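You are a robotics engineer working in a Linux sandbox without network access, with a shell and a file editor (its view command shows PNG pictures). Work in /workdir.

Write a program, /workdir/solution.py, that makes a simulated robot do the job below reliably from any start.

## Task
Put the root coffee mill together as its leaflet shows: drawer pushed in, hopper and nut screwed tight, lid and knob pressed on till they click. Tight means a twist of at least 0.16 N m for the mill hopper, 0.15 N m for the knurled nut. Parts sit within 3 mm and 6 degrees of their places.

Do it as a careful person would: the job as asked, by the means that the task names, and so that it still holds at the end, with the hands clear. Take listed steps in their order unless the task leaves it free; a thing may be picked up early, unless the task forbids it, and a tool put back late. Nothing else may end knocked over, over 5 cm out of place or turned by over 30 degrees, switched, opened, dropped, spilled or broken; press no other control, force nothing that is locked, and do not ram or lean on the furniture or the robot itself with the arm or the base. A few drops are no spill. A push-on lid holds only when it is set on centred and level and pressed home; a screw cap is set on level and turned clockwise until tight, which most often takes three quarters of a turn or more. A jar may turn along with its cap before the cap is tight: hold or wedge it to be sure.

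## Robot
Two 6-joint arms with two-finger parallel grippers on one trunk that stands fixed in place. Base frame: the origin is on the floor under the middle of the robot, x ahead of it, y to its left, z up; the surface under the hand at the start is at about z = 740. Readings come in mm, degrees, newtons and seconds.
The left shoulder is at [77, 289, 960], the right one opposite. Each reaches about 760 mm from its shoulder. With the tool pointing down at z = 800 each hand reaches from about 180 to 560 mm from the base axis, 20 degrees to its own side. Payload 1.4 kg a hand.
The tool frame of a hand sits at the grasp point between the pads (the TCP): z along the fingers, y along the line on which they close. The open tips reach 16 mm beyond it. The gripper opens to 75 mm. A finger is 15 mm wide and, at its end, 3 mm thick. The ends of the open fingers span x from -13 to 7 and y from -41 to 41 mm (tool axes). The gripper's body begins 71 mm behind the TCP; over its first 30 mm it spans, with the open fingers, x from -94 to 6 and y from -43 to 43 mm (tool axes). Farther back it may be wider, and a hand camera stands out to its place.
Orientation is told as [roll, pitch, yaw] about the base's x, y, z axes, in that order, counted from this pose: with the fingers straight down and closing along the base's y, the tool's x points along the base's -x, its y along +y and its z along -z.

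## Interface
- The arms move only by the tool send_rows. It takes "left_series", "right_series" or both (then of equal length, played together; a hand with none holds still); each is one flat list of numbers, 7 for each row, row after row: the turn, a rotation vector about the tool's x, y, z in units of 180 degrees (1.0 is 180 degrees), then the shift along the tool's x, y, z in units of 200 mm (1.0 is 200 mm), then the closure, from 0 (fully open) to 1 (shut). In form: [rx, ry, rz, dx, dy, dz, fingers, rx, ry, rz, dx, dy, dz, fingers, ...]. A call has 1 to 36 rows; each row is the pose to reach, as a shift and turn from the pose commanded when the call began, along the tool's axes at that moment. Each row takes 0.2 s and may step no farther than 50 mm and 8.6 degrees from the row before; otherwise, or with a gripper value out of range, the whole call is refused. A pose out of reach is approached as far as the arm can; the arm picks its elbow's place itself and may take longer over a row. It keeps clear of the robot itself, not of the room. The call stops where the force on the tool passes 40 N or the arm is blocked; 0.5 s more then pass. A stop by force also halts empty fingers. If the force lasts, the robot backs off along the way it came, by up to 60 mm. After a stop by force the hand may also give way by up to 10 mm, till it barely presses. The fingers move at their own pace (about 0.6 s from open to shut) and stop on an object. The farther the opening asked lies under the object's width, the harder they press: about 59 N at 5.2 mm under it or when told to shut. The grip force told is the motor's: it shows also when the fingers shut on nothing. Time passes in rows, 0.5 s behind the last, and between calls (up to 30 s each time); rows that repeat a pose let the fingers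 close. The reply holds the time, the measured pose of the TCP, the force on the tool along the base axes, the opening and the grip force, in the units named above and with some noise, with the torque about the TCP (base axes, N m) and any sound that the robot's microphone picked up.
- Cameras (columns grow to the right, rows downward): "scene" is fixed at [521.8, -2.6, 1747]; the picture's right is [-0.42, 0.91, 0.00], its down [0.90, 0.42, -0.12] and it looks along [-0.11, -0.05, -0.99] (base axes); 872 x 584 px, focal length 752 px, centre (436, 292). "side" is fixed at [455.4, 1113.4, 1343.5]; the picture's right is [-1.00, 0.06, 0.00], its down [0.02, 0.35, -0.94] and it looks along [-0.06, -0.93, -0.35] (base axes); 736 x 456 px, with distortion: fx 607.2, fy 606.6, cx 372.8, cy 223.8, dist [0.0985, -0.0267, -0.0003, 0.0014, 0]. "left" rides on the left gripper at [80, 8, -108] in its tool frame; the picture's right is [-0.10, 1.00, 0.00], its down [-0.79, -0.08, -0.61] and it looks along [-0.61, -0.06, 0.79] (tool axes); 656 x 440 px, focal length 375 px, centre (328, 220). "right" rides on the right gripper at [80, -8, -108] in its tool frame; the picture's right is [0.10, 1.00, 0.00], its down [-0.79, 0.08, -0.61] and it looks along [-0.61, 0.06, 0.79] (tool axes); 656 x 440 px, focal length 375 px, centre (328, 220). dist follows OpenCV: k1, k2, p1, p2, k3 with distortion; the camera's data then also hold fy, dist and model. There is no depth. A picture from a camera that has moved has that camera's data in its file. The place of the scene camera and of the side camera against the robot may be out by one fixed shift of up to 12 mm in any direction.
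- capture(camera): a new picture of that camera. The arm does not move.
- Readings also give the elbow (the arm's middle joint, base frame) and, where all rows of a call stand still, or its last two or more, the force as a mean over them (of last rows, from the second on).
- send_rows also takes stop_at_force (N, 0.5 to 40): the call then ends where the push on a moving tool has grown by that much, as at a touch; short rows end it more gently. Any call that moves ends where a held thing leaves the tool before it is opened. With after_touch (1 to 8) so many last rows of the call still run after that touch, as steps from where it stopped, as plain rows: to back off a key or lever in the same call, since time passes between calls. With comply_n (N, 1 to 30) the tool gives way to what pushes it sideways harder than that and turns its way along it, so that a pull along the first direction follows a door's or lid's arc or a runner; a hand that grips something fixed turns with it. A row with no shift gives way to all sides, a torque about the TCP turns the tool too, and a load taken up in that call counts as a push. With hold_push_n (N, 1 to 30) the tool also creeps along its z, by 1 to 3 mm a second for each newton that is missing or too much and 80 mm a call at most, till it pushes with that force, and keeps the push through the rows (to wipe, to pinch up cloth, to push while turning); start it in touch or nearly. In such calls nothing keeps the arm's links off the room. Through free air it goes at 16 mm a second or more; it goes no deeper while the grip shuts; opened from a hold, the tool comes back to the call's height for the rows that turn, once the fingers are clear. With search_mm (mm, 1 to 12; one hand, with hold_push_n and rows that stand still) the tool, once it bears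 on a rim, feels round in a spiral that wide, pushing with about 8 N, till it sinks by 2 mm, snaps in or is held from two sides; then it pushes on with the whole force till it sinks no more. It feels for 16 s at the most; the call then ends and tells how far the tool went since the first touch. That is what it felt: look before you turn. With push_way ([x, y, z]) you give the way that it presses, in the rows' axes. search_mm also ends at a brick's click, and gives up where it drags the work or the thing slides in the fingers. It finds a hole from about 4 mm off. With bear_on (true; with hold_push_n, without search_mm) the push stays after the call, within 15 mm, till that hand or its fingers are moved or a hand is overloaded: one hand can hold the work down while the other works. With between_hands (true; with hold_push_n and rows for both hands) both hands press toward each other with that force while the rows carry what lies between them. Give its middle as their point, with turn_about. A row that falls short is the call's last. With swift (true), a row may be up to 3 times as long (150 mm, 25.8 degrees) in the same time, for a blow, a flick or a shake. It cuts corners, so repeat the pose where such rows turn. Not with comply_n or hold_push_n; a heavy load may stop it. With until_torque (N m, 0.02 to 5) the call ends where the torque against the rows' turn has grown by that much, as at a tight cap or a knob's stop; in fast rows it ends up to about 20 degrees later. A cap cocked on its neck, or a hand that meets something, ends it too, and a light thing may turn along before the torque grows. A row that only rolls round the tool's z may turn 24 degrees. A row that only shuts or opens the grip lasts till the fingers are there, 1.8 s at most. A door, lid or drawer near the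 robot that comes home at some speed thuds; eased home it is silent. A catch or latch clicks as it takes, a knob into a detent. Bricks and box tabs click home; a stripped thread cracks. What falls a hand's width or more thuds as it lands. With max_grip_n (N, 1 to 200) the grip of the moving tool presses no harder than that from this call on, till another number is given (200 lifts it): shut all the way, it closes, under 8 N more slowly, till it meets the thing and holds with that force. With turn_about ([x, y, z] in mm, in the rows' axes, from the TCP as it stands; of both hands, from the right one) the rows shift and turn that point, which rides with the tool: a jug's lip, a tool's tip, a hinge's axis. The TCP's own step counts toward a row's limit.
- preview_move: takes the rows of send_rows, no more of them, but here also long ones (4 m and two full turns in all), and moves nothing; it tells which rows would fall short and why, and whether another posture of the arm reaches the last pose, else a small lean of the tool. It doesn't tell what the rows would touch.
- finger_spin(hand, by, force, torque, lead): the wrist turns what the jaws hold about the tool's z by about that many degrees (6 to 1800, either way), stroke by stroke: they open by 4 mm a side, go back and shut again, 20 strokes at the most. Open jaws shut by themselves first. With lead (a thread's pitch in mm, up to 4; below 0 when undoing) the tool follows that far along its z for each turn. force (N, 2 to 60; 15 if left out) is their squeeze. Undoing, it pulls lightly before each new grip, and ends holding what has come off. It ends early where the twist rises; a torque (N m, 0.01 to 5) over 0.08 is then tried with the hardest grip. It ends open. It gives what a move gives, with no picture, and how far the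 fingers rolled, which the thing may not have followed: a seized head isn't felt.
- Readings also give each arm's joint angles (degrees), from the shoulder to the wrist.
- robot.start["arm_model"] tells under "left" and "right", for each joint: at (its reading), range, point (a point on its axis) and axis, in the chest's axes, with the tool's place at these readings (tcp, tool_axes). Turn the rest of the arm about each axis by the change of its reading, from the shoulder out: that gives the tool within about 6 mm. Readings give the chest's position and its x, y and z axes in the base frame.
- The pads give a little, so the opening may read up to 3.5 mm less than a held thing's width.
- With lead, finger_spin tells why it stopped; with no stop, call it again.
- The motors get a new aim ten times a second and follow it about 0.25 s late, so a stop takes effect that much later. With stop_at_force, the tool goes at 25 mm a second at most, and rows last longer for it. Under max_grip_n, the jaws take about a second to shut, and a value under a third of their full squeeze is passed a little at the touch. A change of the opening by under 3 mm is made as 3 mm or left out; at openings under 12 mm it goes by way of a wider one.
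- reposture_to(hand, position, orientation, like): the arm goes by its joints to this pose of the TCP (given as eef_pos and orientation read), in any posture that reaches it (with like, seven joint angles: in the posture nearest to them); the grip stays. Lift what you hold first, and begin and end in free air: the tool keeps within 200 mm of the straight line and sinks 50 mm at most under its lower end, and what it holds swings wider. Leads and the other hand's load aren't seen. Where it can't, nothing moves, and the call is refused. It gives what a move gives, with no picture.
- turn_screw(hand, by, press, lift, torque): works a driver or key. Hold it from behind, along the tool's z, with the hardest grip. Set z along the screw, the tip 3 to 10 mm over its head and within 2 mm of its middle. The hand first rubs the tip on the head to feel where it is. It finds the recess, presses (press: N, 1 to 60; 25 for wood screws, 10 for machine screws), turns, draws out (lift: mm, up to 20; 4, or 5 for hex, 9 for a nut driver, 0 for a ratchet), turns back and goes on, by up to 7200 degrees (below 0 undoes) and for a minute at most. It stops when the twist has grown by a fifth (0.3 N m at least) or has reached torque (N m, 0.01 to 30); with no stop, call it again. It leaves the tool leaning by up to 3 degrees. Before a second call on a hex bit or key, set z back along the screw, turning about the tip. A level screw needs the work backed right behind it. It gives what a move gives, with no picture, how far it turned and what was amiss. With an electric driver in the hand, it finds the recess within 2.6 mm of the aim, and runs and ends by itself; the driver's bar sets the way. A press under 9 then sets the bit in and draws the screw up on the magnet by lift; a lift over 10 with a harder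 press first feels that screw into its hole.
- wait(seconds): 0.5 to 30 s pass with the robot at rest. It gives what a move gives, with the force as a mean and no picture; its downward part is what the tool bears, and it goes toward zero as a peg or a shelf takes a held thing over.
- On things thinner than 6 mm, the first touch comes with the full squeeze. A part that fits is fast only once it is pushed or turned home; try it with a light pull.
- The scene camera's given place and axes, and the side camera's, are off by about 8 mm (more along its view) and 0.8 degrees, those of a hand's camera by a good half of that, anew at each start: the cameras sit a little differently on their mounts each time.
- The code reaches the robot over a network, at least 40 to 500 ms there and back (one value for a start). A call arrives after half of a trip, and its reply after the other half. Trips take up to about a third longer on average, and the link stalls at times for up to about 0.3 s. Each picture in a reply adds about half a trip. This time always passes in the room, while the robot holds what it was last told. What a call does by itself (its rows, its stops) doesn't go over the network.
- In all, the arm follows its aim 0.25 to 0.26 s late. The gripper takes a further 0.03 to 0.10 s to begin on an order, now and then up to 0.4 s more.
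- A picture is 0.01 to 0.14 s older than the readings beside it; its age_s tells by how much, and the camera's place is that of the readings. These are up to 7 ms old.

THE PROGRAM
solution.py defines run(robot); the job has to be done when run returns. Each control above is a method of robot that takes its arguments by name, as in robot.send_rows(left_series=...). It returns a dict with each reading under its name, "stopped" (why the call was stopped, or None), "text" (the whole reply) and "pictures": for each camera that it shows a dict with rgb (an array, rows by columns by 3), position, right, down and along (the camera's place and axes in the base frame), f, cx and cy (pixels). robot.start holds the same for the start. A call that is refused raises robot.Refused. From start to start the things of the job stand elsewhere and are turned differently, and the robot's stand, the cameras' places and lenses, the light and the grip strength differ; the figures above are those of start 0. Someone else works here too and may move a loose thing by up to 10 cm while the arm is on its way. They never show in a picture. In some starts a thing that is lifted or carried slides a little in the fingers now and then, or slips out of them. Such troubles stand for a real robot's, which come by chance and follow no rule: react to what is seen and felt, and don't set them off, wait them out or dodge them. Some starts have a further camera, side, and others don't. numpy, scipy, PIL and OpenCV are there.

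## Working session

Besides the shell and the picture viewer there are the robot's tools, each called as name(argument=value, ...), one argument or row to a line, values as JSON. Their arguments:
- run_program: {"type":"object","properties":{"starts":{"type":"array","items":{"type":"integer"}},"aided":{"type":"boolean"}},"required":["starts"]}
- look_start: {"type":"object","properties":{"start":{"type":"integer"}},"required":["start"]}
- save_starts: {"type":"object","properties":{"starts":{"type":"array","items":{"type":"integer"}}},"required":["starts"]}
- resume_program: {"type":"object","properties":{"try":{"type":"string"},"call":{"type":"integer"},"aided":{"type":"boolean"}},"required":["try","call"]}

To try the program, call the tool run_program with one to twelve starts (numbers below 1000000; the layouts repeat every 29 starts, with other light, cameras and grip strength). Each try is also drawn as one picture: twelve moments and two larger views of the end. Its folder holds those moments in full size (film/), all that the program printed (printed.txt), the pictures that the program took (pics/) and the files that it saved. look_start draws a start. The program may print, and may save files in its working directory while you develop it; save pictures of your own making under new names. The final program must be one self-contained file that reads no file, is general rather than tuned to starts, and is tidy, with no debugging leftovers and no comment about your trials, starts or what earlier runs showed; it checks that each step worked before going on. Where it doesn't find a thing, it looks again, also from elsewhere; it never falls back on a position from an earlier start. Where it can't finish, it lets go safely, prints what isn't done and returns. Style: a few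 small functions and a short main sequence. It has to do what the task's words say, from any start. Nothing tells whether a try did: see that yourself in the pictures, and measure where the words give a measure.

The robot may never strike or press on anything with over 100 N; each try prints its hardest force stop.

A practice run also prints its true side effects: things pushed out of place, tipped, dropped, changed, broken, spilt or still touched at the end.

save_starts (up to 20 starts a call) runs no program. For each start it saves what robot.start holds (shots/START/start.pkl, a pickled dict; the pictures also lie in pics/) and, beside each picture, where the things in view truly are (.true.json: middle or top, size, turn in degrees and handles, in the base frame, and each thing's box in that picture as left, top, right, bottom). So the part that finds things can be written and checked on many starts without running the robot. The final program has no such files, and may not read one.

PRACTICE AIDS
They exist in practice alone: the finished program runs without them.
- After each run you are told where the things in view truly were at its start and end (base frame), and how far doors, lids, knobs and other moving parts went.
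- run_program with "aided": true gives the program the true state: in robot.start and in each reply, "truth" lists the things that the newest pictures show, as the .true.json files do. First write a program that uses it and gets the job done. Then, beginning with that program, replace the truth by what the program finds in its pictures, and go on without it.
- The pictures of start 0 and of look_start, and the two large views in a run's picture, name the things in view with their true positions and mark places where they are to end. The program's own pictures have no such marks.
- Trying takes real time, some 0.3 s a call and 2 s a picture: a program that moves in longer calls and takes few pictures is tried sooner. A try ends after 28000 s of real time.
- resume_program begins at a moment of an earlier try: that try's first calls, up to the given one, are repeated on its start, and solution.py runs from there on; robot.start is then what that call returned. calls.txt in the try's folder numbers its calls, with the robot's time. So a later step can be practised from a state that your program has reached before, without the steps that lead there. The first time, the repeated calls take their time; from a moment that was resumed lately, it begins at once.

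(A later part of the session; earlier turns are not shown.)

```bash
cd /workdir; cat src/6_plan.py
```

```text
# ---------------------------------------------------------------- choosing grips and ways

# Leans of the hand as (pitch about its closing line, tilt of that line).
LEANS = np.array([(pitch, 0) for pitch in np.arange(-30, 61, 7.5)])
FINE_LEANS = np.array([(pitch, tilt) for pitch in np.arange(-35, 63, 2.5) for tilt in (-12, 0, 12)])
TIPPINGS = np.array([spin('x', roll) @ spin('y', dip) for roll in range(-45, 46, 15) for dip in range(-95, 96, 5)])
CAPS, FIRST_STROKE = ('hopper', 'nut'), 45
DRAWER_GRIP_STOP = shift(29, 0, 1.8)    # this far from its home the fingers have to let the drawer go
ARRIVAL = {'spindle': 100, 'knob': 194}    # heights at which parts arrive over their homes, if not over the spindle
OVER_SPINDLE = 184
FINGERTIP = shift(-8, 0, 13)
IN_THE_WAY, DETOUR = 8.0, 2.5


@dataclass(frozen=True)
class Hold:
    """Where the fingertips take a part: height over its base, width there, place along its x, and headings."""
    tip: float
    width: float
    x: float = 0.0
    headings: tuple = (0,)
    fits: bool = True    # whether the part can be fitted with this hold, or only moved

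    @property
    def opening(self):
        return min(self.width + 14, 75)

    def tools(self, leans):
        """TCP poses in the part's frame, for each lean toward each heading."""
        pitch, tilt = np.repeat(leans, len(self.headings), 0).T
        tip = self.tip + self.width / 2 * abs(np.sin(np.radians(tilt)))
        corner = np.where(pitch < -10, -8.5, 6), 0, np.where(pitch < -10, 13.5, 16)
        ahead = np.where(pitch < -10, -3, 5 - pitch / 9)
        return (shift(self.x, 0, tip) @ spin('z', np.tile(self.headings, len(leans))) @ spin('x', tilt) @ shift(-ahead)
                @ spin('y', -pitch) @ DOWN @ inv(shift(*corner)))


HOLDS = {'drawer': [Hold(10, 58, 28.7, (0, 180)), Hold(25.5, 6, 28.7, (90, 270)), Hold(18, 4, -47, (90, 270), False),
                    Hold(16, 50, -33, (0, 180), False)],
         'spindle': [Hold(55, 12)], 'burr': [Hold(7, 38)], 'hopper': [Hold(22, 58), Hold(35, 58, fits=False)],
         'lid': [Hold(10.5, 26)], 'spacer': [Hold(1.5, 22)], 'nut': [Hold(3.5, 25)], 'knob': [Hold(11, 24)],
         'crank': [Hold(1, 20, 0, (0, 180)), Hold(9.5, 6, 65.5, (90, 270), False)]}
WAISTS = {'drawer': slice(4), 'spindle': slice(2, 3), 'crank': slice(4, 5)}    # solids to take when they lie


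def grips(name, pose, leans):
    """Holds with their TCP poses in the part's frame. A part that lies is taken across its level axes."""
    if stands(pose):
        return [(hold, hold.tools(leans)) for hold in HOLDS[name]]
    found, waist = [], SHAPES[name][WAISTS.get(name, slice(None))]
    for axis in (1, 2):
        frame = inv(pose) @ upright(*apply(pose, [middle_of(waist)])[0, :2], yaw=bearing(pose[:3, axis]) - 90)
        _, across, up = apply(inv(frame), corners_of(waist)).T
        if abs(pose[2, axis]) < 0.35 and np.ptp(corners_of(SHAPES[name])[:, axis]) < 62:
            headings = range(0, 360, 15 if name not in KEYED and tilt_of(pose) > 165 else 180)
            hold = Hold(max(up.mean() - 6, up.max() - 25, 1.5), np.ptp(across), 0, tuple(headings), name == 'spindle')
            found.append((hold, frame @ hold.tools(leans[leans[:, 1] == 0])))
    return found


def twins(name, step=15):
    """The turns that leave a standing part as it was."""
    return yaws(None if name in KEYED else 360, step)


@dataclass
class Carry:
    """A way to take a part and put it down: the TCP pose in the part's frame, and the part's goal."""
    cost: float = np.inf
    name: str = ''
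    arm: Arm = None
    hold: Hold = None
    tool: np.ndarray = None
    goal: np.ndarray = None
    fits: bool = False    # whether the goal is on the mill


@dataclass
class Stroke:
    """A way to turn a cap: the TCP pose in the frame of its home where a stroke begins, and the angle."""
    cost: float
    arm: Arm
    tool: np.ndarray
    angle: float


def cheapest(options):
    return min(options, key=lambda option: option.cost, default=Carry())


class Planner:
    """Rates grips and ways by the arms' reach and the room around the hand."""

    def __init__(self, bench, arms):
        self.bench, self.arms = bench, arms

    def nearest_arm(self, place):
        return min(self.arms, key=lambda arm: norm(place[:2] - SHOULDER[arm.side][:2]))

    def rate(self, arm, poses, gap, way, without):
        """Cost of TCP poses and of a straight way from them."""
        poses = np.array([shift(*share * np.array(way)) @ poses for share in np.linspace(0, 1, int(norm(way) / 45) + 2)])
        q = arm.joints_for(poses)
        reach, q = room_to_limits(q).min(0), q[0]
        cost = ((q[..., 4] / 70) ** 2 + (q[..., 5] / 110) ** 2 + 4 * np.maximum(1 - reach / 24, 0) ** 2
                + np.maximum(80 - q[..., 2], 0) / 40 + np.where(reach < 3, np.inf, 0))
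        for thing, room in self.bench.room(poses[:, reach >= 3], hand_points(gap, arm.mount), without).items():
            room = room.min(0)
            cramped = 2 * np.maximum(1 - room / 8, 0) ** 2
            if thing in self.bench.loose and thing != 'spindle':
                cost[reach >= 3] += np.where(room < 0, IN_THE_WAY, cramped)
            else:
                cramped *= (room < 0) | (thing not in self.bench.fitted)
                cost[reach >= 3] += np.where(room < -6, np.inf, cramped + 3 * np.maximum(-2 - room, 0))
        return cost

    def rate_held(self, name, arm, hold, poses, way=(0, 0, 3)):
        """Cost of holding a part with the TCP at these poses; a steep hand sees and works best."""
        pitch, tilt = np.degrees(np.arcsin(np.clip([-poses[..., 2, 0], poses[..., 2, 1]], -1, 1)))
        return self.rate(arm, poses, hold.opening, way, [name]) + (pitch / 35) ** 2 + (pitch < -1) + (tilt / 24) ** 2

    def seats(self, name):
        """Poses in which a part can be fitted, and the way to where it arrives."""
        home = self.bench.home(name)
        if name == 'drawer':
            return (home @ DRAWER_GRIP_STOP)[None], 60 * home[:3, 0]
        way = (ARRIVAL.get(name, OVER_SPINDLE) + TABLE - home[2, 3]) * UP
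        return home @ (yaws(360, 90) if name == 'crank' else twins(name)), way

    def rate_seating(self, name, arm, hold, tools):
        """For each grip, the cost of its best seat and that seat. A cap is turned at once."""
        seats, way = self.seats(name)
        cost = self.rate_held(name, arm, hold, seats @ tools[:, None], way)
        cost = np.mean([np.roll(cost, turn, 1) for turn in range(FIRST_STROKE // 15 + 1 if name in CAPS else 1)], 0)
        return cost.min(1), seats[cost.argmin(1)]

    def seatings(self, name):
        """For each arm and hold that can fit a standing part: the TCP poses in its frame, and their costs."""
        options = [(arm, hold, hold.tools(LEANS)) for arm in self.arms for hold in HOLDS[name] if hold.fits]
        return [(*option, self.rate_seating(name, *option)[0]) for option in options]

    def after_detour(self, name):
        """About what fitting a part costs if it is first set down at a handy place."""
        return min(cost.min() for *_, cost in self.seatings(name)) + 2 * DETOUR

    def takings(self, name, leans, step=15):
        """For each arm and hold, the TCP poses in the part's frame that can take it, and their costs."""
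        pose = self.bench.loose[name]
        turns = twins(name, step) if stands(pose) else np.eye(4)[None]
        way = (22 if name == 'spindle' and stands(pose) else 3) * UP
        for hold, tools in grips(name, pose, leans):
            for arm in self.arms:
                cost = self.rate_held(name, arm, hold, pose @ turns @ tools[:, None], way)
                cost += 15 * abs((pose @ tools)[:, 2, 1:2])
                order = np.argsort(cost.min(1))[:np.isfinite(cost.min(1)).sum()]
                if len(order):
                    yield arm, hold, (turns[cost.argmin(1)] @ tools)[order], cost.min(1)[order]

    def direct(self, name):
        """The best carry from the table to the seat."""
        best = Carry()
        for arm, hold, tools, taking in self.takings(name, LEANS):
            if hold.fits:
                seating, seats = self.rate_seating(name, arm, hold, tools)
                k = np.argmin(taking + seating)
                best = cheapest([best, Carry(taking[k] + seating[k], name, arm, hold, tools[k], seats[k], True)])
        return best

    def free_spots(self, name, keep_free):
        """Bare places on the table for a part, the handiest first."""
        bench, shape = self.bench, SHAPES[name]
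        size = norm(corners_of(shape) - middle_of(shape), axis=1).max()
        spots, bare = bench.bare_spots()
        around = spots[:, None] + circle(size, 5, count=8)[:, :3]
        room = np.min([distance.min(1) for _, distance in bench.distances(around, [name])], 0)
        free = norm(spots[:, None, :2] - keep_free[:, :2], axis=2).min(1, initial=1e3)
        spots = spots[(bare > size + 8) & (room > 16) & (free > size + 15)]
        reach = np.min([norm(spots[:, :2] - SHOULDER[arm.side][:2], axis=1) for arm in self.arms], 0)
        order = np.argsort(abs(reach - 380) + 0.5 * norm(spots - bench.loose[name][:3, 3], axis=1))
        return spots[order[::len(order) // 50 + 1]]

    def rate_later(self, name, poses, seatings):
        """Cost of the way to the seat from where a part would stand, turned in each of the yaws."""
        costs = [self.rate_held(name, arm, hold, poses @ tools[cost < 30, None], 3 * UP) + cost[cost < 30, None]
                 for arm, hold, tools, cost in seatings]
        return np.vstack(costs).min(0 if name in KEYED else None, initial=30)

    def rate_lying(self, poses):
        """A guess of the work that is left with a part put down like this: it is best taken leaning toward its foot."""
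        hands = shift_by(poses[..., :3, 3]) @ spin('z', bearing(poses[..., :2, 2])) @ spin('y', 30) @ DOWN
        reach = np.max([room_to_limits(arm.joints_for(hands)) for arm in self.arms], 0)
        return np.where(stands(poses), 0, 8 + np.clip(6 - reach / 5, 0, 10)) + tilt_of(poses) / 5

    def tipped(self, name, tools):
        """For each grip, the turns in which the hand can put a part down: as it lies, and most nearly upright."""
        pose = self.bench.loose[name]
        if stands(pose):
            return np.tile(np.eye(4), (len(tools), 1, 1, 1))
        level = spin('z', 90 - bearing((pose @ tools)[:, :2, 1])) @ pose
        turns = TIPPINGS @ level[:, None]
        pitch = np.degrees(np.arctan2(-(turns @ tools[:, None])[..., 2, 0], -(turns @ tools[:, None])[..., 2, 2]))
        roll = np.degrees(np.arcsin(abs(TIPPINGS[:, 2, 1])))
        best = [(tilt_of(turns) + roll / 2 + 999 * ((pitch < low) | (pitch > high))).argmin(1)
                for low, high in ((-36, 60), (-26, 46), (-16, 36))] * (name != 'spindle')
        return np.stack([level] + [turns[np.arange(len(tools)), k] for k in best], 1)

    def aside(self, name, keep_free):
        """The best carry to a bare spot, counting the later way from there to the seat."""
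        shape, lies, best = SHAPES[name], not stands(self.bench.loose[name]), Carry()
        takings = [(arm, hold, tools[keep], cost[keep], self.tipped(name, tools[keep]))
                   for arm, hold, tools, cost in self.takings(name, FINE_LEANS, 4)
                   for keep in [slice(None, None, len(tools) // 16 + 1) if lies else slice(12)]]
        seatings = [] if lies else self.seatings(name)
        for count, spot in enumerate(self.free_spots(name, keep_free) if takings else ()):
            later = 0 if lies else self.rate_later(name, resting(shape, spot, yaws()), seatings)
            for arm, hold, tools, taking, turns in takings:
                goals = resting(shape, spot, yaws() @ turns[:, :, None])
                cost = (taking[:, None, None] + self.rate_held(name, arm, hold, goals @ tools[:, None, None])
                        + DETOUR + later + lies * self.rate_lying(goals))
                k = np.unravel_index(cost.argmin(), cost.shape)
                best = cheapest([best, Carry(cost[k], name, arm, hold, tools[k[0]], goals[k])])
            if count > 10 and best.cost < count:
                break
        return best

    def blockers(self, carry):
        """The loose parts in the way of a carry, and the points near the table that it needs free."""
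        bench, hand = self.bench, hand_points(carry.hold.opening, carry.arm.mount)
        way = self.seats(carry.name)[1] if carry.fits else 3 * UP
        poses = np.array([bench.loose[carry.name], carry.goal, shift(*way / 2) @ carry.goal, shift(*way) @ carry.goal])
        room, points = bench.room(poses @ carry.tool, hand), np.vstack(apply(poses @ carry.tool, hand[0]))
        return {thing for thing in bench.loose if room[thing].min() < 0}, points[points[:, 2] < TABLE + 60]

    def next_carry(self, name):
        """What to move next so that a part gets to its seat: the part itself, or what is in its way."""
        bench, carry, waiting = self.bench, self.direct(name), [name]
        keep_free = apply(bench.mill, [(x, y, 12) for x in range(55, 170, 10) for y in range(-30, 31, 10)])
        keep_free = keep_free if name == 'drawer' else keep_free[:0]
        in_front = {thing for thing, room in bench.distances(keep_free) if thing in bench.loose and (room < 8).any()}
        if carry.cost > self.after_detour(name) and not (name == 'spindle' and stands(bench.loose[name])):
            carry = cheapest([carry, self.aside(name, keep_free)])
        while carry.cost < np.inf:
            blockers, points = self.blockers(carry)
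            blockers = (blockers | (in_front if carry.fits else set())) - {'spindle', *waiting}
            if not blockers:
                return carry
            waiting.append(min(blockers))
            keep_free = np.vstack([keep_free, points])
            carry = self.aside(waiting[-1], keep_free)
        raise Trouble(f'there is no way to take the {waiting[-1]}')

    def regrip(self, name):
        """The best way to take hold of a part again that sits on the mill."""
        pose = self.bench.fitted[name]
        goals, hold = upright(*pose[:3, 3], yaw_of(pose)) @ twins(name), HOLDS[name][0]
        tools, options = hold.tools(LEANS), []
        for arm in self.arms:
            cost = self.rate_held(name, arm, hold, goals @ tools[:, None], 25 * UP)
            tool, goal = np.unravel_index(cost.argmin(), cost.shape)
            options.append(Carry(cost.min(), name, arm, hold, tools[tool], goals[goal], True))
        if cheapest(options).cost == np.inf:
            raise Trouble(f'there is no way to take the {name} again')
        return cheapest(options)

    def drawer_push(self):
        """The arm and the TCP pose with which open fingertips touch the shut drawer beside its knob."""
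        mill = self.bench.mill
        pitch, turn = (grid.ravel() for grid in np.meshgrid(range(30, 61, 5), (0, -15, 15)))
        tools = mill @ upright(50.5, 0, 30, 180 + turn) @ spin('y', -pitch) @ DOWN @ inv(FINGERTIP)
        cost = np.array([self.rate(arm, tools, 30, 32 * mill[:3, 0], ['drawer']) + abs(turn) / 5 for arm in self.arms])
        if cost.min() == np.inf:
            raise Trouble('there is no way to push the drawer')
        arm, tool = np.unravel_index(cost.argmin(), cost.shape)
        return self.arms[arm], tools[tool]

    def rate_turning(self, name):
        """TCP poses in the frame of a cap's home by lean and heading, and their cost for each arm."""
        hold = HOLDS[name][0]
        tools = yaws() @ hold.tools(LEANS[LEANS[:, 0] >= 0])[:, None]
        poses = self.bench.home(name) @ tools
        return tools, np.array([self.rate_held(name, arm, hold, poses, 20 * UP) for arm in self.arms])

    def widest_stroke(self, tools, cost):
        steps = np.arange(2, 9)
        along = np.array([np.roll(cost, step, -1) for step in range(steps[-1] + 1)])
        total = np.array([(along[:step + 1].mean(0) + along[:step + 1].max(0)) / 2 + 30 / step for step in steps])
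        step, arm, lean, heading = np.unravel_index(total.argmin(), total.shape)
        return Stroke(total.min(), self.arms[arm], tools[lean, heading], 15 * steps[step])

    def stroke(self, name):
        stroke = self.widest_stroke(*self.rate_turning(name))
        if stroke.cost == np.inf:
            raise Trouble(f'there is no way to turn the {name}')
        return stroke

    def crank_stop(self):
        """A stroke for the nut, and a pose in which the other hand's shut fingers stand in the crank's way."""
        bench, (tools, turning) = self.bench, self.rate_turning('nut')
        place, turn, pitch = (grid.ravel() for grid in np.meshgrid(range(0, 360, 12), (-25, 0, 25), (60, 72, 84)))
        places = upright(*bench.fitted['crank'][:3, 3], yaw_of(bench.fitted['crank']) + place)
        stops = [places @ upright(60, aside, 13, 180 + turn) @ spin('y', -pitch) @ DOWN for aside in (10, -20)]
        costs = np.array([self.rate(arm, stops[0], 0, 30 * UP, ['crank']) + abs(turn) / 15 for arm in self.arms])
        costs[:, abs(wrap(place + 9)) < 30] = np.inf
        points = apply(bench.home('nut') @ tools, hand_points(HOLDS['nut'][0].opening, self.arms[0].mount)[0])
        best = Stroke(np.inf, None, None, 0), None
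        for other, stop in np.argwhere(costs < 7):
            local = np.vstack([apply(inv(poses[stop]), points.reshape(-1, 3)) for poses in stops])
            room = np.min([solid.distance(local) for solid in SHUT_HAND], 0).reshape(2, *points.shape[:3]).min((0, 3))
            cost = turning + costs[other, stop] + np.where(room < 12, np.inf, 4 * np.maximum(1 - room / 30, 0))
            cost[other] = np.inf
            best = min(best, (self.widest_stroke(tools, cost), stops[0][stop]), key=lambda option: option[0].cost)
        if best[1] is None:
            raise Trouble('there is no way to hold the crank')
        return best

    def handy_crank_direction(self):
        """The direction of the crank, from the leaflet's, in which the knob is best pressed on."""
        bench, crank, costs = self.bench, self.bench.fitted['crank'], {}
        for angle in range(-180, 180, 15):
            bench.fitted['crank'] = bench.about_axis(angle) @ bench.mill @ HOMES['crank']
            costs[angle] = min(self.direct('knob').cost, self.after_detour('knob')) + abs(angle) / 150
        bench.fitted['crank'] = crank
        return min(costs, key=costs.get)

    def route(self, arm, goal, load):
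        """Joint path up, across and down to a pose, as low as leaves room; load are the held part's points."""
        points, needed = hand_points(arm.gap, arm.mount)
        hand = np.vstack([points, load]), np.r_[needed, np.ones(len(load))]
        ends, best = (arm.pose, goal), (-np.inf, None)
        for level in max(end[2, 3] for end in ends) + np.arange(0, 281, 20):
            up, down = (arm.raised(end, np.linspace(0, level - end[2, 3], 6)) for end in ends)
            path = np.vstack([up[1:-1], np.linspace(up[-1], down[-1], 30), down[-2::-1]])
            poses = arm.pose_at(np.vstack([arm.q, path]))
            room = np.min([*self.bench.room(poses, hand).values(), apply(poses, hand[0])[..., 2].min(1) - TABLE - 30], 0)
            gone = np.r_[0, np.cumsum(step_sizes(poses) @ (1, 2))]
            wanted = np.minimum(np.minimum(room[0] + 0.12 * gone, room[-1] + 0.12 * (gone[-1] - gone)), 18)
            best = max(best, ((room - wanted).min(), path), key=first)
            if best[0] > -2:
                break
        return best[1]

    def viewpoint(self, arm, target, distance, without=(), side=0):
        """The steepest pose from which the hand camera has a free view of a point, turned by about side."""
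        heading = bearing(target - SHOULDER[arm.side])
        turn, pitch, far = (grid.ravel() for grid in np.meshgrid(range(-60, 61, 15), range(-20, 60, 5), (1, 1.3, 1.6)))
        poses = spin('z', heading + turn) @ spin('y', -pitch) @ DOWN
        aimed = apply(poses @ arm.mount, far[:, None, None] * distance * np.array([0, -0.2, 1]))[:, 0]
        poses = shift_by(target - aimed) @ poses
        room = np.min(list(self.bench.room(poses, hand_points(arm.gap, arm.mount)).values()), 0)
        q = arm.joints_for(poses)
        good = (room > 22) & (room_to_limits(q) > 5) & (poses[:, 2, 3] > TABLE + 70)
        cost = abs(pitch) / 30 + abs(turn - side) / 30 + 2 * far + np.maximum(50 - q[:, 2], 0) / 15
        around = target + circle(15, 0, count=8)[:, :3]
        covered = [hidden(around, eye, self.bench.things(without).values()).mean()
                   for eye in (poses[good] @ arm.mount)[:, :3, 3]]
        if not covered:
            raise Trouble(f'the {arm.side} hand cannot look there')
        return poses[good][np.argmin(cost[good] + 8 * np.array(covered))]
```

```bash
cd /workdir; cat dev/log.py; cat dev/show.sh; head -c 7000 runs/032_start2/dbg.txt
```

```text
import pickle as _pk, time as _time, os as _os, sys as _sys
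np.set_printoptions(precision=1, suppress=True, linewidth=170)
_DBG = open('dbg.txt', 'w'); _ROBOT = []; _H = []
def dbg(*a):
    print(f'[{_ROBOT[0].n}]', *a, file=_DBG, flush=True)
class _Log:
    def __init__(s, robot):
        s._r = robot; s.start = robot.start; s.Refused = robot.Refused; s.n = 0; s.t = 0; s.wall = {}; s.t0 = _time.time()
        s._f = open('log.pkl', 'wb'); s._put('start', {}, robot.start); _ROBOT.append(s)
    def _put(s, name, kw, out):
        o = dict(out); s.last = out
        o['pictures'] = {c: {k: (v if k != 'rgb' else cv2.imencode('.jpg', np.ascontiguousarray(v[..., ::-1]), [cv2.IMWRITE_JPEG_QUALITY, 96, cv2.IMWRITE_JPEG_SAMPLING_FACTOR, cv2.IMWRITE_JPEG_SAMPLING_FACTOR_444])[1].tobytes()) for k, v in p.items()} for c, p in out.get('pictures', {}).items()}
        _pk.dump((name, kw, o), s._f); s._f.flush()
    def __getattr__(s, name):
        fn = getattr(s._r, name)
        def call(**kw):
            t0 = _time.time(); out = fn(**kw); s.wall[name] = s.wall.get(name, 0) + _time.time() - t0; s.n += 1; s._put(name, kw, out); s.t = out.get('t', s.t)
            extra = {k: str(v)[:110] for k, v in out.items() if k not in ('text', 't', 'pictures', 'truth') and not k.startswith(('left', 'right', 'chest', 'stopped in')) and v is not None}
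            extra.pop('stops so far', 0)
            if name != 'capture' and 'out of reach' in out['text']: extra['reach'] = out['text'][out['text'].index('out of reach'):][40:170]
            if name != 'capture' and extra: dbg('EVENT', extra)
            return out
        return call
_QUIET = []; _fit = fit; _FITS = open('fits.pkl', 'wb')
def fit(view, shape, guess, doubt, others=()):
    f = _fit(view, shape, guess, doubt, others)
    if _QUIET: _QUIET.append((view, shape, guess, doubt, others, f)); return f
    return _note(view, shape, guess, doubt, others, f)
def _note(view, shape, guess, doubt, others, f):
    name = next((n for n, s in SHAPES.items() if s is shape), 'fingers' if isinstance(shape, np.ndarray) else 'mill' if shape[0] is BODY[0] else 'other')
    px = [view.pixels(apply(p, e[:, :3])) if len(e) else np.zeros((0, 2)) for p in (guess, f.pose) for e in [edges_in_view(view, shape, p, others)]]
    _pk.dump(dict(n=_ROBOT[0].n, name=name, px=px, support=f.support, count=f.count, view=view.pose, guess=guess, pose=f.pose, doubt=doubt, certainty=f.certainty, others=[([(type(s).__name__, vars(s)) for s in sh if not isinstance(s, Placed)], p) for sh, p in others], placed=[(next(n for n in SHAPES if SHAPES[n] is s.shape), s.pose) for s in shape if isinstance(s, Placed)]), _FITS); _FITS.flush()
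    if not _QUIET: dbg(f'  fit {name} s={f.support:.2f} n={f.count} d={difference(f.pose, guess)}')
    return f
_held = Hands.see_held
def _sh(self, view):
    _QUIET.append(0); before = self.gripped
    try: return _held(self, view)
    finally:
        Q = _QUIET[1:]; _QUIET.clear()
        slid = max(Q[1:] or Q, key=lambda q: q[-1].support)
        _note(*(Q[0] if self.gripped is before else slid))
        if self.gripped is not before or slid[-1].support > Q[0][-1].support + 0.03: dbg('  SLID' if self.gripped is not before else '  (wide)', f'{Q[0][-1].support:.2f} {slid[-1].support:.2f}', difference(slid[-1].pose, Q[0][2]))
Hands.see_held = _sh
def _short(p): return 'None' if p is None else f'{p[:3,3]} {to_vector(inv(spin("z",yaw_of(p)))@p)[3:5]} yaw {yaw_of(p):.1f}'
def _wrap(owner, name, before=None, after=None):
    fn = owner[name] if isinstance(owner, dict) else getattr(owner, name)
    def traced(*a, **k):
        if before: before(*a, **k)
        r = fn(*a, **k)
        if after: after(r, *a, **k)
        return r
    traced.__name__ = name
    owner.__setitem__(name, traced) if isinstance(owner, dict) else setattr(owner, name, traced)
def _say(n): return lambda *a, **k: dbg(f't={_ROBOT[0].t:.0f}', n, *[x for x in a if isinstance(x, (str, int, float))])
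for _n in ('take', 'put_down', 'survey', 'recover'): _wrap(Hands, _n, _say(_n))
for _n in ('lower', 'leave', 'check', 'reach'): _wrap(globals(), _n, _say(_n))
_lag = lambda a: a.command - a.droop - a.q
_wrap(Hands, 'locate', after=lambda p, h: dbg('   AT', _short(p), 'gap', h.arm.gap, 'lag', _lag(h.arm)))
_wrap(Hands, 'see_fitted', after=lambda p, h, name, *a, **k: dbg('   SEEN', name, _short(inv(h.bench.mill) @ h.bench.fitted[name] if p else None)))
_wrap(Hands, 'examine', after=lambda r, h, name, g: dbg('   EXAM', name, r, centre(name, g), '->', centre(name, h.bench.loose[name]), 'tilt', round(tilt_of(h.bench.loose[name]))))
_wrap(Hands, 'inspect', after=lambda r, h, name: r or dbg('   INSPECT', name, r))
_wrap(Hands, 'survey', after=lambda r, h: dbg('   DOUBTFUL', h.bench.doubtful))
_wrap(Arm, 'lean', lambda *a: dbg('   LEAN'))
_wrap(globals(), 'read_square', after=lambda r, h, n: dbg('   SQUARE', wrap(yaw_of(inv(h.bench.mill) @ h.bench.fitted[n]), 90)))
_wrap(globals(), 'turn_crank', lambda h, d, w: dbg('turn_crank', d))
_wrap(Planner, 'next_carry', after=lambda c, *a: dbg('CARRY', c.name, c.arm.side, 'pitch', *(round(np.degrees(np.arctan2(-(p @ c.tool)[2, 0], -(p @ c.tool)[2, 2]))) for p in (a[0].bench.loose[c.name], c.goal)), 'cost', round(c.cost, 1), 'tip', round(c.hold.tip), 'SEAT' if c.fits else ('aside', c.goal[:2, 3], round(tilt_of(c.goal)))))
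_wrap(globals(), 'tighten', lambda h, n, s: dbg(f't={_ROBOT[0].t:.0f} tighten', s.arm.side, round(tilt_of(s.tool @ DOWN)), s.angle, round(s.cost, 1)))
def _tw(r, h, *a):
    a, g = h.arm, h.bench.guard
    if g: g.read(a.reply)
    dbg('   TWIST', r, 'T', 100 * np.array(a.reply[a.side + '_ft_torque']), 'F', a.reply[a.side + '_contact_force'], 'lag', _lag(a), 'gap', a.gap, *(('guard', _lag(g)) if g else ()))
_wrap(globals(), 'twist', after=_tw)
_follow = Arm.follow
def _f(self, path, *a, **k):
    q0 = self.q; _follow(self, path, *a, **k)
    dbg('  follow', self.side[0], int(abs(path[-1] - q0).max()), 'miss', spin('z', -self.q[0])[:3, :3] @ difference(self.pose, self.pose_at(path[-1]))[:3], '' if k.get('free', a[1] if len(a) > 1 else True) else 'contact')
Arm.follow = _f
def _pl(r, arm, *a, **k):
    if _sys._getframe(2).f_code.co_name == 'press': dbg('   PRESS', _short(inv(_H[0].bench.mill) @ arm.pose @ _H[0].in_hand), 'F', arm.reply[arm.side + '_contact_force'])
    if _sys._getframe(2).f_code.co_name == 'pull_tight': dbg('   PULL', arm.twist, 'yaw', round(yaw_of(arm.pose), 1))
_wrap(Arm, 'play', after=_pl)
Trouble.__init__ = lambda s, *a: dbg('TROUBLE', *a)
_wrap(globals(), 'attempt', lambda h, step, name: (_H.append(h), save(h, f'{([s[0].__name__ + s[1] for s in STEPS] + [step.__name__ + name]).index(step.__name__ + name)}'), dbg(f't={_ROBOT[0].t:.0f} STEP', step.__name__, name)))
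_run = run
def run(robot):
    try: return _run(_Log(robot))
    finally: dbg(f't={_ROBOT[0].t:.0f} END cpu', round(_time.process_time()), 'wall', round(_time.time() - _ROBOT[0].t0))
def save(h, tag):
    b = dict(vars(h.bench)); ov = b.pop('overview'); b['guard'] = None; c = h.carry
    d = dict(arms=[{k: v for k, v in vars(a).items() if k not in ('robot', 'reply')} for a in h.arms], bench=b, ov=(ov.rgb.astype(np.uint8), ov.focal, ov.centre, ov.pose),
             hands={k: v for k, v in vars(h).items() if k not in ('robot', 'arms', 'arm', 'bench', 'planner', 'carry')}, arm=h.arms.index(h.arm), n=_ROBOT[0].n,
             carry=c and dict(vars(c), arm=h.arms.index(c.arm), hold=vars(c.hold)))
    _pk.dump(d, open(f'ck_{tag}.pkl', 'wb'))
def load(robot, folder, tag):
    d = _pk.load(open(f'/workdir/runs/{folder}/ck_{tag}.pkl', 'rb')); h = Hands.__new__(Hands); vars(h).update(d['hands']); h.robot = robot; h.arms = []
    for s in d['arms']:
        a = Arm.__new__(Arm); vars(a).update(s); a.robot = robot; a.reply = robot.start; h.arms.append(a)
    h.bench = Bench.__new__(Bench); vars(h.bench).update(d['bench']); rgb, f, c, pose = d['ov']
    h.bench.overview = View(dict(rgb=rgb, f=f, cx=c[0] + .5, cy=c[1] + .5), pose); h.planner = Planner(h.bench, h.arms); h.arm = h.arms[d['arm']]
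    c = d['carry']; h.carry = c and Carry(**dict(c, arm=h.arms[c['arm']], hold=Hold(**c['hold']))); _H.append(h)
    return h
#!/bin/bash
# show.sh RUN 'from regex' [lines] ['drop regex']
sed -n "/$2/,\$p" /workdir/runs/$1/dbg.txt | grep -v "${4:- fit \| follow }" | sed 's/ gap [0-9.]* lag.*//; s/  */ /g; s/\[ /[/g; s/; the commanded pose.*//' | cut -c1-130 | head -${3:-60}
[1]   fit fingers s=0.69 n=186 d=[ 0.1  3.   5.3  0.3  0.3 -0.4]
[2]   follow l 39 miss [ 0.5 -0.2 -2.8] 
[3]   fit fingers s=0.69 n=186 d=[-3.8 -1.7  4.5  0.2 -0.  -0.1]
[4]   follow r 104 miss [ 0.5  0.6 -2.1] 
[7]   follow l 103 miss [0.5 0.8 3.9] 
[8]   fit mill s=0.59 n=1291 d=[ 3.  -3.3 -7.9  0.5  2.6  0.7]
[9]   follow l 14 miss [-1.2  0.4 -2.1] 
[10]   fit mill s=0.55 n=1131 d=[-1.1  1.   1.4 -0.  -0.  -0.1]
[12]   follow l 104 miss [-0.8 -0.5  1.6] 
[14]   follow r 108 miss [ 1.  -0.5 -0.1] 
[15]   fit mill s=0.37 n=1342 d=[-13.5 -14.3  13.9   1.2  -1.1  -4.6]
[16]   follow r 14 miss [ 0.5 -1.   2.6] 
[17]   fit mill s=0.38 n=1106 d=[ 2.2  1.3 -1.6  0.4 -0.6 -0.3]
[17] t=68 STEP slide_in drawer
[17] CARRY drawer left pitch 20 20 cost 6.2 tip 16 ('aside', array([ 329.3, -134.2]), 0)
[19]   follow r 109 miss [-1.9  0.1 -0.2] 
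[21]   follow l 80 miss [ 0.4  1.  -2.2] 
[22]   fit mill s=0.45 n=227 d=[-2.8  5.5  1.1  0.2 -0.2  0.1]
[22]   fit drawer s=0.50 n=615 d=[ 0.9 -0.3 -0.6 -0.   0.1 -2. ]
[22]   fit drawer s=0.50 n=615 d=[ 0.9 -0.3 -0.6  0.   0.1  1. ]
[22]   fit drawer s=0.34 n=575 d=[-13.4  -6.5  -0.1   0.1  -0.    1.4]
[22]   fit drawer s=0.63 n=615 d=[ 0.9 -0.1 -1.2 -0.   0.3  0. ]
[22] t=92 take
[24]   follow l 31 miss [-1.7 -0.5 -2.6] 
[25]   fit mill s=0.00 n=0 d=[0. 0. 0. 0. 0. 0.]
[25]   fit drawer s=0.62 n=567 d=[ 0.2 -0.7  0.1 -0.   0.1  0.1]
[26]   follow l 4 miss [ 1.4 -0.6  3.3] 
[27]   fit mill s=0.00 n=0 d=[0. 0. 0. 0. 0. 0.]
[27]   fit drawer s=0.58 n=550 d=[ 0.3 -0.3  0.2 -0.  -0.  -0.1]
[28]   follow l 0 miss [-1.7  0.5 -2.4] 
[29]   follow l 0 miss [0.7 0.5 1.2] 
[31]   follow l 4 miss [-3.6 -1.4 -6.7] 
[32]   follow l 1 miss [-0.8  0.2 -0.7] 
[32] t=125 put_down
[34]   follow l 65 miss [-1.4  0.7 -1.9] 
[35]   follow l 3 miss [0.9 0.2 2.9] contact
[38]   follow l 4 miss [0.7 0.5 0.5] 
[38] CARRY lid left pitch 3 3 cost 4.8 tip 10 ('aside', array([305.3,  58. ]), 0)
[39]   follow l 32 miss [ 1.5 -1.3  3. ] 
[40]   fit mill s=0.49 n=380 d=[-1.2  0.8 -1.6  0.5 -0.  -0. ]
[40]   fit lid s=0.52 n=360 d=[ 0.   0.2  0.3 -0.  -0.  -0. ]
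[40]   fit lid s=0.58 n=360 d=[-0.3  0.3  1.  -0.1  0.1 -0. ]
[40] t=155 take
[42]   follow l 6 miss [-0.5  0.9 -1.2] 
[43]   fit mill s=0.55 n=333 d=[-0.4 -1.3 -0.2 -0.1  0.   0. ]
[43]   fit lid s=0.58 n=335 d=[ 0.2  0.2  0.5 -0.   0.1 -0. ]
[44]   follow l 3 miss [2.2 0.5 3.5] 
[45]   fit mill s=0.51 n=286 d=[ 0.3 -0.1  0.   0.  -0.   0. ]
[45]   fit lid s=0.58 n=327 d=[-0.3  0.4  0.5 -0.   0.1 -0. ]
[46]   follow l 0 miss [-0.2 -0.7 -0.1] 
[48]   follow l 4 miss [-1.5  0.4 -3.5] 
[48] t=179 put_down
[49]   follow l 23 miss [-0.5  0.2 -0.9] 
[50]   follow l 3 miss [1.4 0.  1.5] contact
[53]   follow l 4 miss [-0.9 -0.2 -1.2] 
[53] CARRY drawer right pitch 30 30 cost 2.3 tip 10 SEAT
[55]   follow l 120 miss [0.4 0.3 1.5] 
[57]   follow r 106 miss [-2.8  0.6 -2.2] 
[58]   fit mill s=0.67 n=16 d=[ 0.5  1.   1.1  0.1 -0.1  0. ]
[58]   fit drawer s=0.35 n=602 d=[ 0.6  0.6 -0.2  0.   0.   0.6]
[58]   fit drawer s=0.35 n=602 d=[ 0.6  0.6 -0.2  0.   0.   0.6]
[58]   fit drawer s=0.28 n=630 d=[ 0.4 14.8 -0.   0.   0.   0.4]
[58]   fit drawer s=0.65 n=605 d=[ 2.   1.4 -5.3  0.6 -0.4  0.2]
[58] t=216 take
[60]   follow r 71 miss [ 3.3 -0.6  0.8] 
[61]   fit mill s=0.60 n=470 d=[-5.8  0.5  1.2  0.6 -0.1 -0.1]
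[61]   fit drawer s=0.59 n=486 d=[ 4.8  1.8  0.2 -0.1 -0.   0.1]
[62]   follow r 8 miss [-0.7 -1.  -1. ] 
[63]   fit mill s=0.57 n=253 d=[-0.6 -0.3 -0.6  0.   0.1 -0. ]
[63]   fit drawer s=0.60 n=411 d=[ 0.  -0.  -0.  -0.2 -0.  -0.1]
[65]   follow r 6 miss [-0.6  0.  -0.4] 
[66]   fit drawer s=0.62 n=367 d=[ 0.1 -0.6  0.1 -0.3  0.   0.2]
[67]   follow r 116 miss [-1.4  0.9 -1.3] 
[68]   fit mill s=0.76 n=192 d=[-1.6 -0.   3.2  0.4 -0.2 -0.2]
[68]   fit drawer s=0.58 n=368 d=[-0.1 -0.3 -0.1 -0.3 -0.1  0.3]
[68]    AT [108.1   1.    8.5] [ 0.7 -0.4] yaw 0.5 gap 57.1 lag [ 0.  -0.  -0.  -0.  -0.1  0. ]
[69]   follow r 1 miss [-0.5  0.5  0.5] 
[70]   fit mill s=0.61 n=214 d=[-0.7 -0.1 -0.3  0.1  0.1  0. ]
[70]   fit drawer s=0.56 n=366 d=[ 0.3 -0.1 -0.   0.2  0.   0.2]
[70]    AT [98.9 -0.4 13.9] [-0.6  0. ] yaw -0.1 gap 57.1 lag [-0.   0.1 -0.2  0.1  0.  -0. ]
[71]   follow r 3 miss [-4.9  6.7 -1.7] contact
[72]   fit mill s=0.61 n=270 d=[ 0.9 -2.8 -0.2 -0.1  0.2 -0.3]
[72]   fit drawer s=0.54 n=368 d=[-0.2 -0.2  0.  -0.1  0.1  0.2]
[72]    AT [93.5 -3.4 10.5] [ 0.7 -1.1] yaw 1.2 gap 57.1 lag [-0.6  0.1 -0.3 -1.  -0.7  0.2]
[72] TROUBLE the drawer does not go in
[72] t=259 recover
[73]   follow r 3 miss [ 0.1 -0.2 -0.3] 
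[74]   follow r 4 miss [ 2.6 -0.9  4. ] 
[74] t=269 put_down
[76]   follow r 115 miss [-0.2 -2.1 -0.2] 
[77]   follow r 5 miss [6.1 4.9 4.9] contact
[80]   follow r 6 miss [0.5 0.3 0.5] 
[80] t=292 survey
[82]   follow r 92 miss [2.  1.3 0.7] 
[83]    DOUBTFUL {'drawer'}
[86]   follow r 103 miss [-1.5  0.1 -1.9] 
[87]   fit mill s=0.00 n=0 d=[0. 0. 0. 0. 0. 0.]
[87]   fit drawer s=0.32 n=318 d=[ 2.4 -3.1  0.6  2.3 10.7 -5.2]
[87]   fit drawer s=0.34 n=496 d=[-4.  -4.   1.1  5.  -4.8 -6.1]
[87]   fit drawer s=0.42 n=582 d=[ 5.6  0.3 -0.9  0.5 -5.4 -7.5]
[87]   fit drawer s=0.42 n=414 d=[-1.1  2.7 -2.8 -3.7 -6.9 -8.9]
[87]   fit drawer s=0.36 n=310 d=[ 2.5  7.6  0.2 -2.3  9.8 -8.5]
[87]   fit drawer s=0.36 n=328 d=[ 4.7 -3.7 -1.7 -0.6  8.9 11.6]
[87]   fit drawer s=0.43 n=309 d=[-2.   6.6  0.6 -0.5  4.8 11.9]
[87]   fit drawer s=0.38 n=615 d=[-0.3  0.4  0.7 -3.9  3.1 10.7]
[87]   fit drawer s=0.35 n=557 d=[ 1.2 10.5 -0.   6.6 -0.1 -4.9]
[87]   fit drawer s=0.30 n=565 d=[ 0.   6.5  2.2 -2.7 -1.8 11.6]
[87]   fit drawer s=0.15 n=402 d=[-3.3  1.9  0.6  1.   1.4 13.1]
[87]   fit drawer s=0.25 n=313 d=[  3.6  -8.8   0.4  11.9   1.5 -20.5]
[87]   fit drawer s=0.18 n=579 d=[ -3.4 -10.3   0.1  -1.2   4.5 -21.8]
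[87]   fit drawer s=0.29 n=481 d=[-2.8  2.6  1.5  0.4 -5.2 -7.7]
[87]   fit drawer s=0.43 n=362 d=[  3.2   1.   -5.   -4.2 -18.7  11.7]
[87]   fit drawer s=0.22 n=326 d=[-1.6  1.5 -0.4 12.3 -5.8  0.8]
[87]   fit drawer s=0.18 n=503 d=[  1.6  -4.7   1.6   3.7  -2.3 -18.4]
[87]   fit drawer s=0.14 n=607 d=[-3.8  6.1  0.2  5.7 -3.7 18.4]
[87]   fit drawer s=0.16 n=336 d=[  0.6  -0.9  -6.   10.4 -16.5 -10.2]
[87]   fit drawer s=0.15 n=362 d=[ 3.1  8.8  0.4 -7.3  1.5 -3.4]
[87]   fit drawer s=0.25 n=481 d=[-1.1  8.5  2.8 -5.5 -9.2 10.7]
[87]   fit drawer s=0.21 n=315 d=[  7.9   6.1  -3.8   4.1  15.6 -20.4]
[87]   fit drawer s=0.32 n=601 d=[-3.2  8.5  3.3 -4.6 -7.7 11.8]
[87]   fit drawer s=0.09 n=607 d=[-2.2  1.9  0.4 -8.9 -0.4 -7.7]
[88]   follow r 52 miss [ 1.  -0.   2.6] 
[89]   fit mill s=0.00 n=0 d=[0. 0. 0. 0. 0. 0.]
[89]   fit drawer s=0.66 n=587 d=[-1.   1.6 -4.5 -0.1  5.   0.1]
[89]   fit drawer s=0.57 n=587 d=[ 5.2  3.6 -6.   4.  -2.8  1.8]
[89]   fit drawer s=0.20 n=320 d=[ 1.1  0.1  1.9  5.5  5.5 -1. ]
[89]   fit drawer s=0.16 n=418 d=[ 1.2  7.8  1.4  3.7  2.3 -0. ]
[89]   fit drawer s=0.26 n=344 d=[ 2.5 -2.3 -0.5 -5.9 -1.9 -0.3]
[89]   fit drawer s=0.28 n=593 d=[ 2.9 -0.2 -2.3 -1.9 -1.9 -4.6]
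[89]
```

View /workdir/runs/032_start2/film.png

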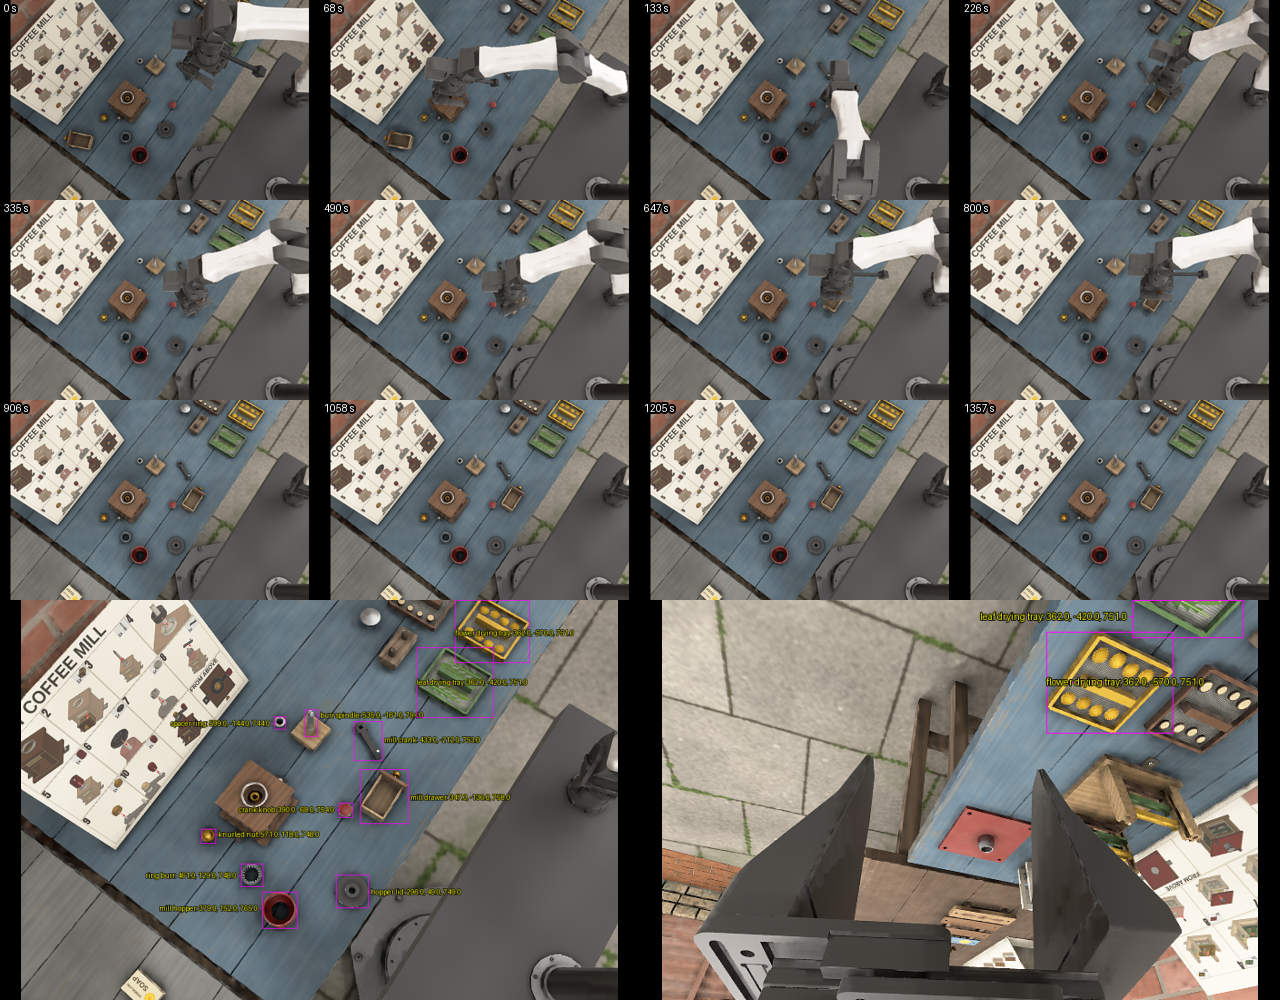

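```bash
cd /workdir; sed -n 1,12p dev/ov.py; grep -n "AT \|fit mill\|TROUBLE" runs/031_start2/dbg.txt | sed -n 1,40p | cut -c1-130; grep " AT \|TROUBLE" runs/032_start2/dbg.txt | cut -c1-130 | head -30
```

```text
"""ov.py RUN n1 n2 .. | all | name : overlays of the fits; -z zoom crops"""
import sys,pickle,glob,cv2,numpy as np; sys.path.insert(0,'/workdir/dev'); import rd
def fits(p):
    f=open(p+'/fits.pkl','rb'); F=[]
    while True:
        try: F.append(pickle.load(f))
        except EOFError: return F
if __name__=='__main__':
    a=sys.argv[1:]; opt={x[1]:x[2:] for x in a if x[0]=='-'}; a=[x for x in a if x[0]!='-']
    p=sorted(glob.glob(f'/workdir/runs/{a[0]}*'))[0]; L=rd.load(p,False); F=fits(p); ims=[]
    ns=[]
    for x in a[1:]:
6:[8]   fit mill s=0.58 n=1293 d=[ 3.3 -3.3 -8.2  0.5  2.7  0.6]
8:[10]   fit mill s=0.57 n=1140 d=[-1.8  1.2  1.7 -0.1 -0.1  0.1]
11:[15]   fit mill s=0.40 n=1335 d=[-13.3 -10.3  11.7   2.7  -0.4  -4.1]
13:[17]   fit mill s=0.39 n=1101 d=[ 0.8  0.2  0.1 -0.2 -1.3 -0.5]
18:[22]   fit mill s=0.45 n=238 d=[-3.2  5.3  0.8  0.2 -0.2  0.1]
25:[25]   fit mill s=0.00 n=0 d=[0. 0. 0. 0. 0. 0.]
28:[27]   fit mill s=0.00 n=0 d=[0. 0. 0. 0. 0. 0.]
41:[41]   fit mill s=0.52 n=348 d=[-0.8  1.  -0.7  0.4 -0.   0.1]
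46:[44]   fit mill s=0.56 n=347 d=[-1.4 -2.6 -0.2  0.  -0.  -0.2]
49:[46]   fit mill s=0.51 n=243 d=[ 0.4  0.6 -0.1  0.1  0.   0.1]
60:[59]   fit mill s=0.70 n=35 d=[ 0.5 -0.8 -0.1 -0.  -0.  -0.1]
67:[62]   fit mill s=0.54 n=515 d=[-4.6 -0.6 -1.1  0.1 -0.  -0.5]
70:[64]   fit mill s=0.59 n=254 d=[-1.7  1.1 -0.2  0.1  0.1  0.1]
78:[72]   fit mill s=0.74 n=254 d=[ 1.5 -1.2  4.8  0.3 -1.5 -0.6]
80:[72]    AT [112.2  -0.8   9.4] [ 0.3 -1.6] yaw 1.0 gap 57.1 lag [-0.  -0.  -0.  -0.1 -0.1 -0. ]
82:[74]   fit mill s=0.54 n=225 d=[-0.  -1.8  0.5 -0.1 -0.  -0.1]
84:[74]    AT [99.5 -1.6 12.1] [0.1 0.1] yaw 0.1 gap 57.1 lag [-0.  -0.1  0.   0.1  0.1  0. ]
86:[76]   fit mill s=0.58 n=220 d=[-0.5 -0.1 -0.1  0.   0.  -0. ]
88:[76]    AT [100.1   1.   12.4] [0.1 0. ] yaw 0.0 gap 57.1 lag [-0.   0.1 -0.4  0.2  0.  -0. ]
90:[78]   fit mill s=0.65 n=260 d=[ 0.1 -0.1 -0.  -0.  -0.  -0. ]
92:[78]    AT [98.3 -0.4 13.3] [0.  0.2] yaw -0.2 gap 57.1 lag [-0.  -0.1  0.1  0.   0.2 -0.2]
94:[80]   fit mill s=0.60 n=252 d=[ 0.2 -0.6 -0.4  0.  -0.  -0.1]
96:[80]    AT [83.7  0.2 15.3] [-0.4 -0. ] yaw -0.2 gap 57.1 lag [-0.   0.4 -0.3 -0.2  0.1 -0.2]
98:[82]   fit mill s=0.48 n=348 d=[ 0.6 -0.9  0.7  0.1 -0.1 -0.1]
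100:[82]    AT [48.  -0.4 12.8] [ 0.4 -0. ] yaw 0.1 gap 57.1 lag [ 0.   0.2  0.1 -0.2  0.2  0.1]
105:[91]   fit mill s=0.47 n=478 d=[ 2.4 -1.  -0.1 -0.4 -0.3  0.2]
110:[97]   fit mill s=0.51 n=860 d=[-0.4  1.2 -0.1  0.   0.2 -0.2]
117:[102]   fit mill s=0.46 n=419 d=[-5.9 -3.   1.7 -0.   0.5  0.2]
[68]    AT [108.1   1.    8.5] [ 0.7 -0.4] yaw 0.5 gap 57.1 lag [ 0.  -0.  -0.  -0.  -0.1  0. ]
[70]    AT [98.9 -0.4 13.9] [-0.6  0. ] yaw -0.1 gap 57.1 lag [-0.   0.1 -0.2  0.1  0.  -0. ]
[72]    AT [93.5 -3.4 10.5] [ 0.7 -1.1] yaw 1.2 gap 57.1 lag [-0.6  0.1 -0.3 -1.  -0.7  0.2]
[72] TROUBLE the drawer does not go in
[103]    AT [107.9   0.1  10.5] [ 0.1 -0.2] yaw 0.2 gap 57.1 lag [ 0.  -0.   0.  -0.  -0.1  0. ]
[105]    AT [100.9   1.1  12. ] [ 0.1 -0.1] yaw 0.1 gap 57.1 lag [-0.1  0.1 -0.3  0.1  0.  -0. ]
[107]    AT [98.1 -1.7 15.2] [-0.2  0.2] yaw 0.0 gap 57.1 lag [-0.1  0.1  0.2 -0.1  0.1 -0.1]
[109]    AT [98.7 -1.7 14.1] [-0.   0.2] yaw 0.1 gap 57.1 lag [-0.  -0.   0.2 -0.1  0.1 -0. ]
[111]    AT [98.7 -2.  13.7] [-0.2  0. ] yaw 0.0 gap 57.1 lag [-0.  -0.1  0.2  0.  -0.  -0. ]
[113]    AT [100.5   0.5  11.2] [ 0.2 -0.2] yaw 0.1 gap 57.1 lag [-0.1 -0.1 -0.1  0.1  0.   0. ]
[116]    AT [94.1 -3.1  9.5] [ 0.4 -1.1] yaw 1.1 gap 57.1 lag [-0.8 -0.1 -0.3 -0.9 -0.6 -0. ]
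[116] TROUBLE the drawer does not go in
[146]    AT [109.6  -3.1  12.3] [-0.1 -0. ] yaw 0.4 gap 57.0 lag [-0.   0.   0.  -0.1 -0.1 -0. ]
[148]    AT [100.3  -0.3  12.1] [-0.3 -0.1] yaw -0.0 gap 57.0 lag [-0.1  0.  -0.2  0.1 -0.  -0.1]
[150]    AT [100.2   1.4   9.6] [ 0.4 -0.3] yaw 0.1 gap 57.0 lag [ 0.1 -0.2 -0.2  0.1 -0.   0.1]
[152]    AT [99.9  0.2 14.3] [-0.2 -0.1] yaw 0.0 gap 57.0 lag [-0.1  0.2 -0.1 -0.2 -0.  -0. ]
[154]    AT [99.2  0.3 12.1] [ 0.  -0.1] yaw -0.0 gap 57.0 lag [ 0.  -0.  -0.1  0.1 -0.1  0. ]
[156]    AT [93.8 -2.1 10.2] [ 0.9 -1.3] yaw 1.2 gap 57.0 lag [-0.5  0.  -0.1 -1.3 -0.7  0.1]
[156] TROUBLE the drawer does not go in
[185]    AT [109.6   1.9   8.6] [ 0.5 -0.3] yaw -0.0 gap 57.1 lag [-0.  -0.  -0.1 -0.  -0.1 -0. ]
[187]    AT [100.3  -2.6  15.2] [-0.7  0.1] yaw 0.0 gap 57.1 lag [-0.   0.2 -0.1  0.1 -0.1 -0.1]
[189]    AT [101.    1.5  11.4] [ 0.3 -0.2] yaw 0.1 gap 57.1 lag [ 0.   0.1 -0.3  0.  -0.1 -0. ]
[191]    AT [97.5 -1.9 14.4] [-0.4  0.2] yaw -0.1 gap 57.1 lag [ 0.  -0.   0.2  0.1  0.  -0.1]
[193]    AT [99.5  1.6 11.2] [ 0.2 -0.2] yaw -0.0 gap 57.1 lag [ 0.  -0.1 -0.1  0.1 -0.   0.1]
[195]    AT [97.5 -0.6 14.6] [-0.2  0.1] yaw -0.0 gap 57.1 lag [ 0.1 -0.   0.2 -0.1  0.   0.1]
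[198]    AT [93.4 -4.1 13.5] [ 0.7 -1. ] yaw 1.5 gap 57.1 lag [-0.8  0.3 -0.  -1.4 -0.6  0.3]
[198] TROUBLE the drawer does not go in
[226]    AT [108.1  -2.   13. ] [-0.1 -0. ] yaw 0.5 gap 57.1 lag [ 0.   0.  -0.   0.  -0.1  0. ]
[228]    AT [98.5 -3.9 13.1] [-0.4  0.2] yaw 0.1 gap 57.1 lag [-0.1 -0.2  0.3  0.  -0.  -0. ]
[230]    AT [101.2   1.7  10.4] [ 0.1 -0.2] yaw -0.0 gap 57.1 lag [-0.1  0.  -0.4  0.2 -0.  -0. ]
```

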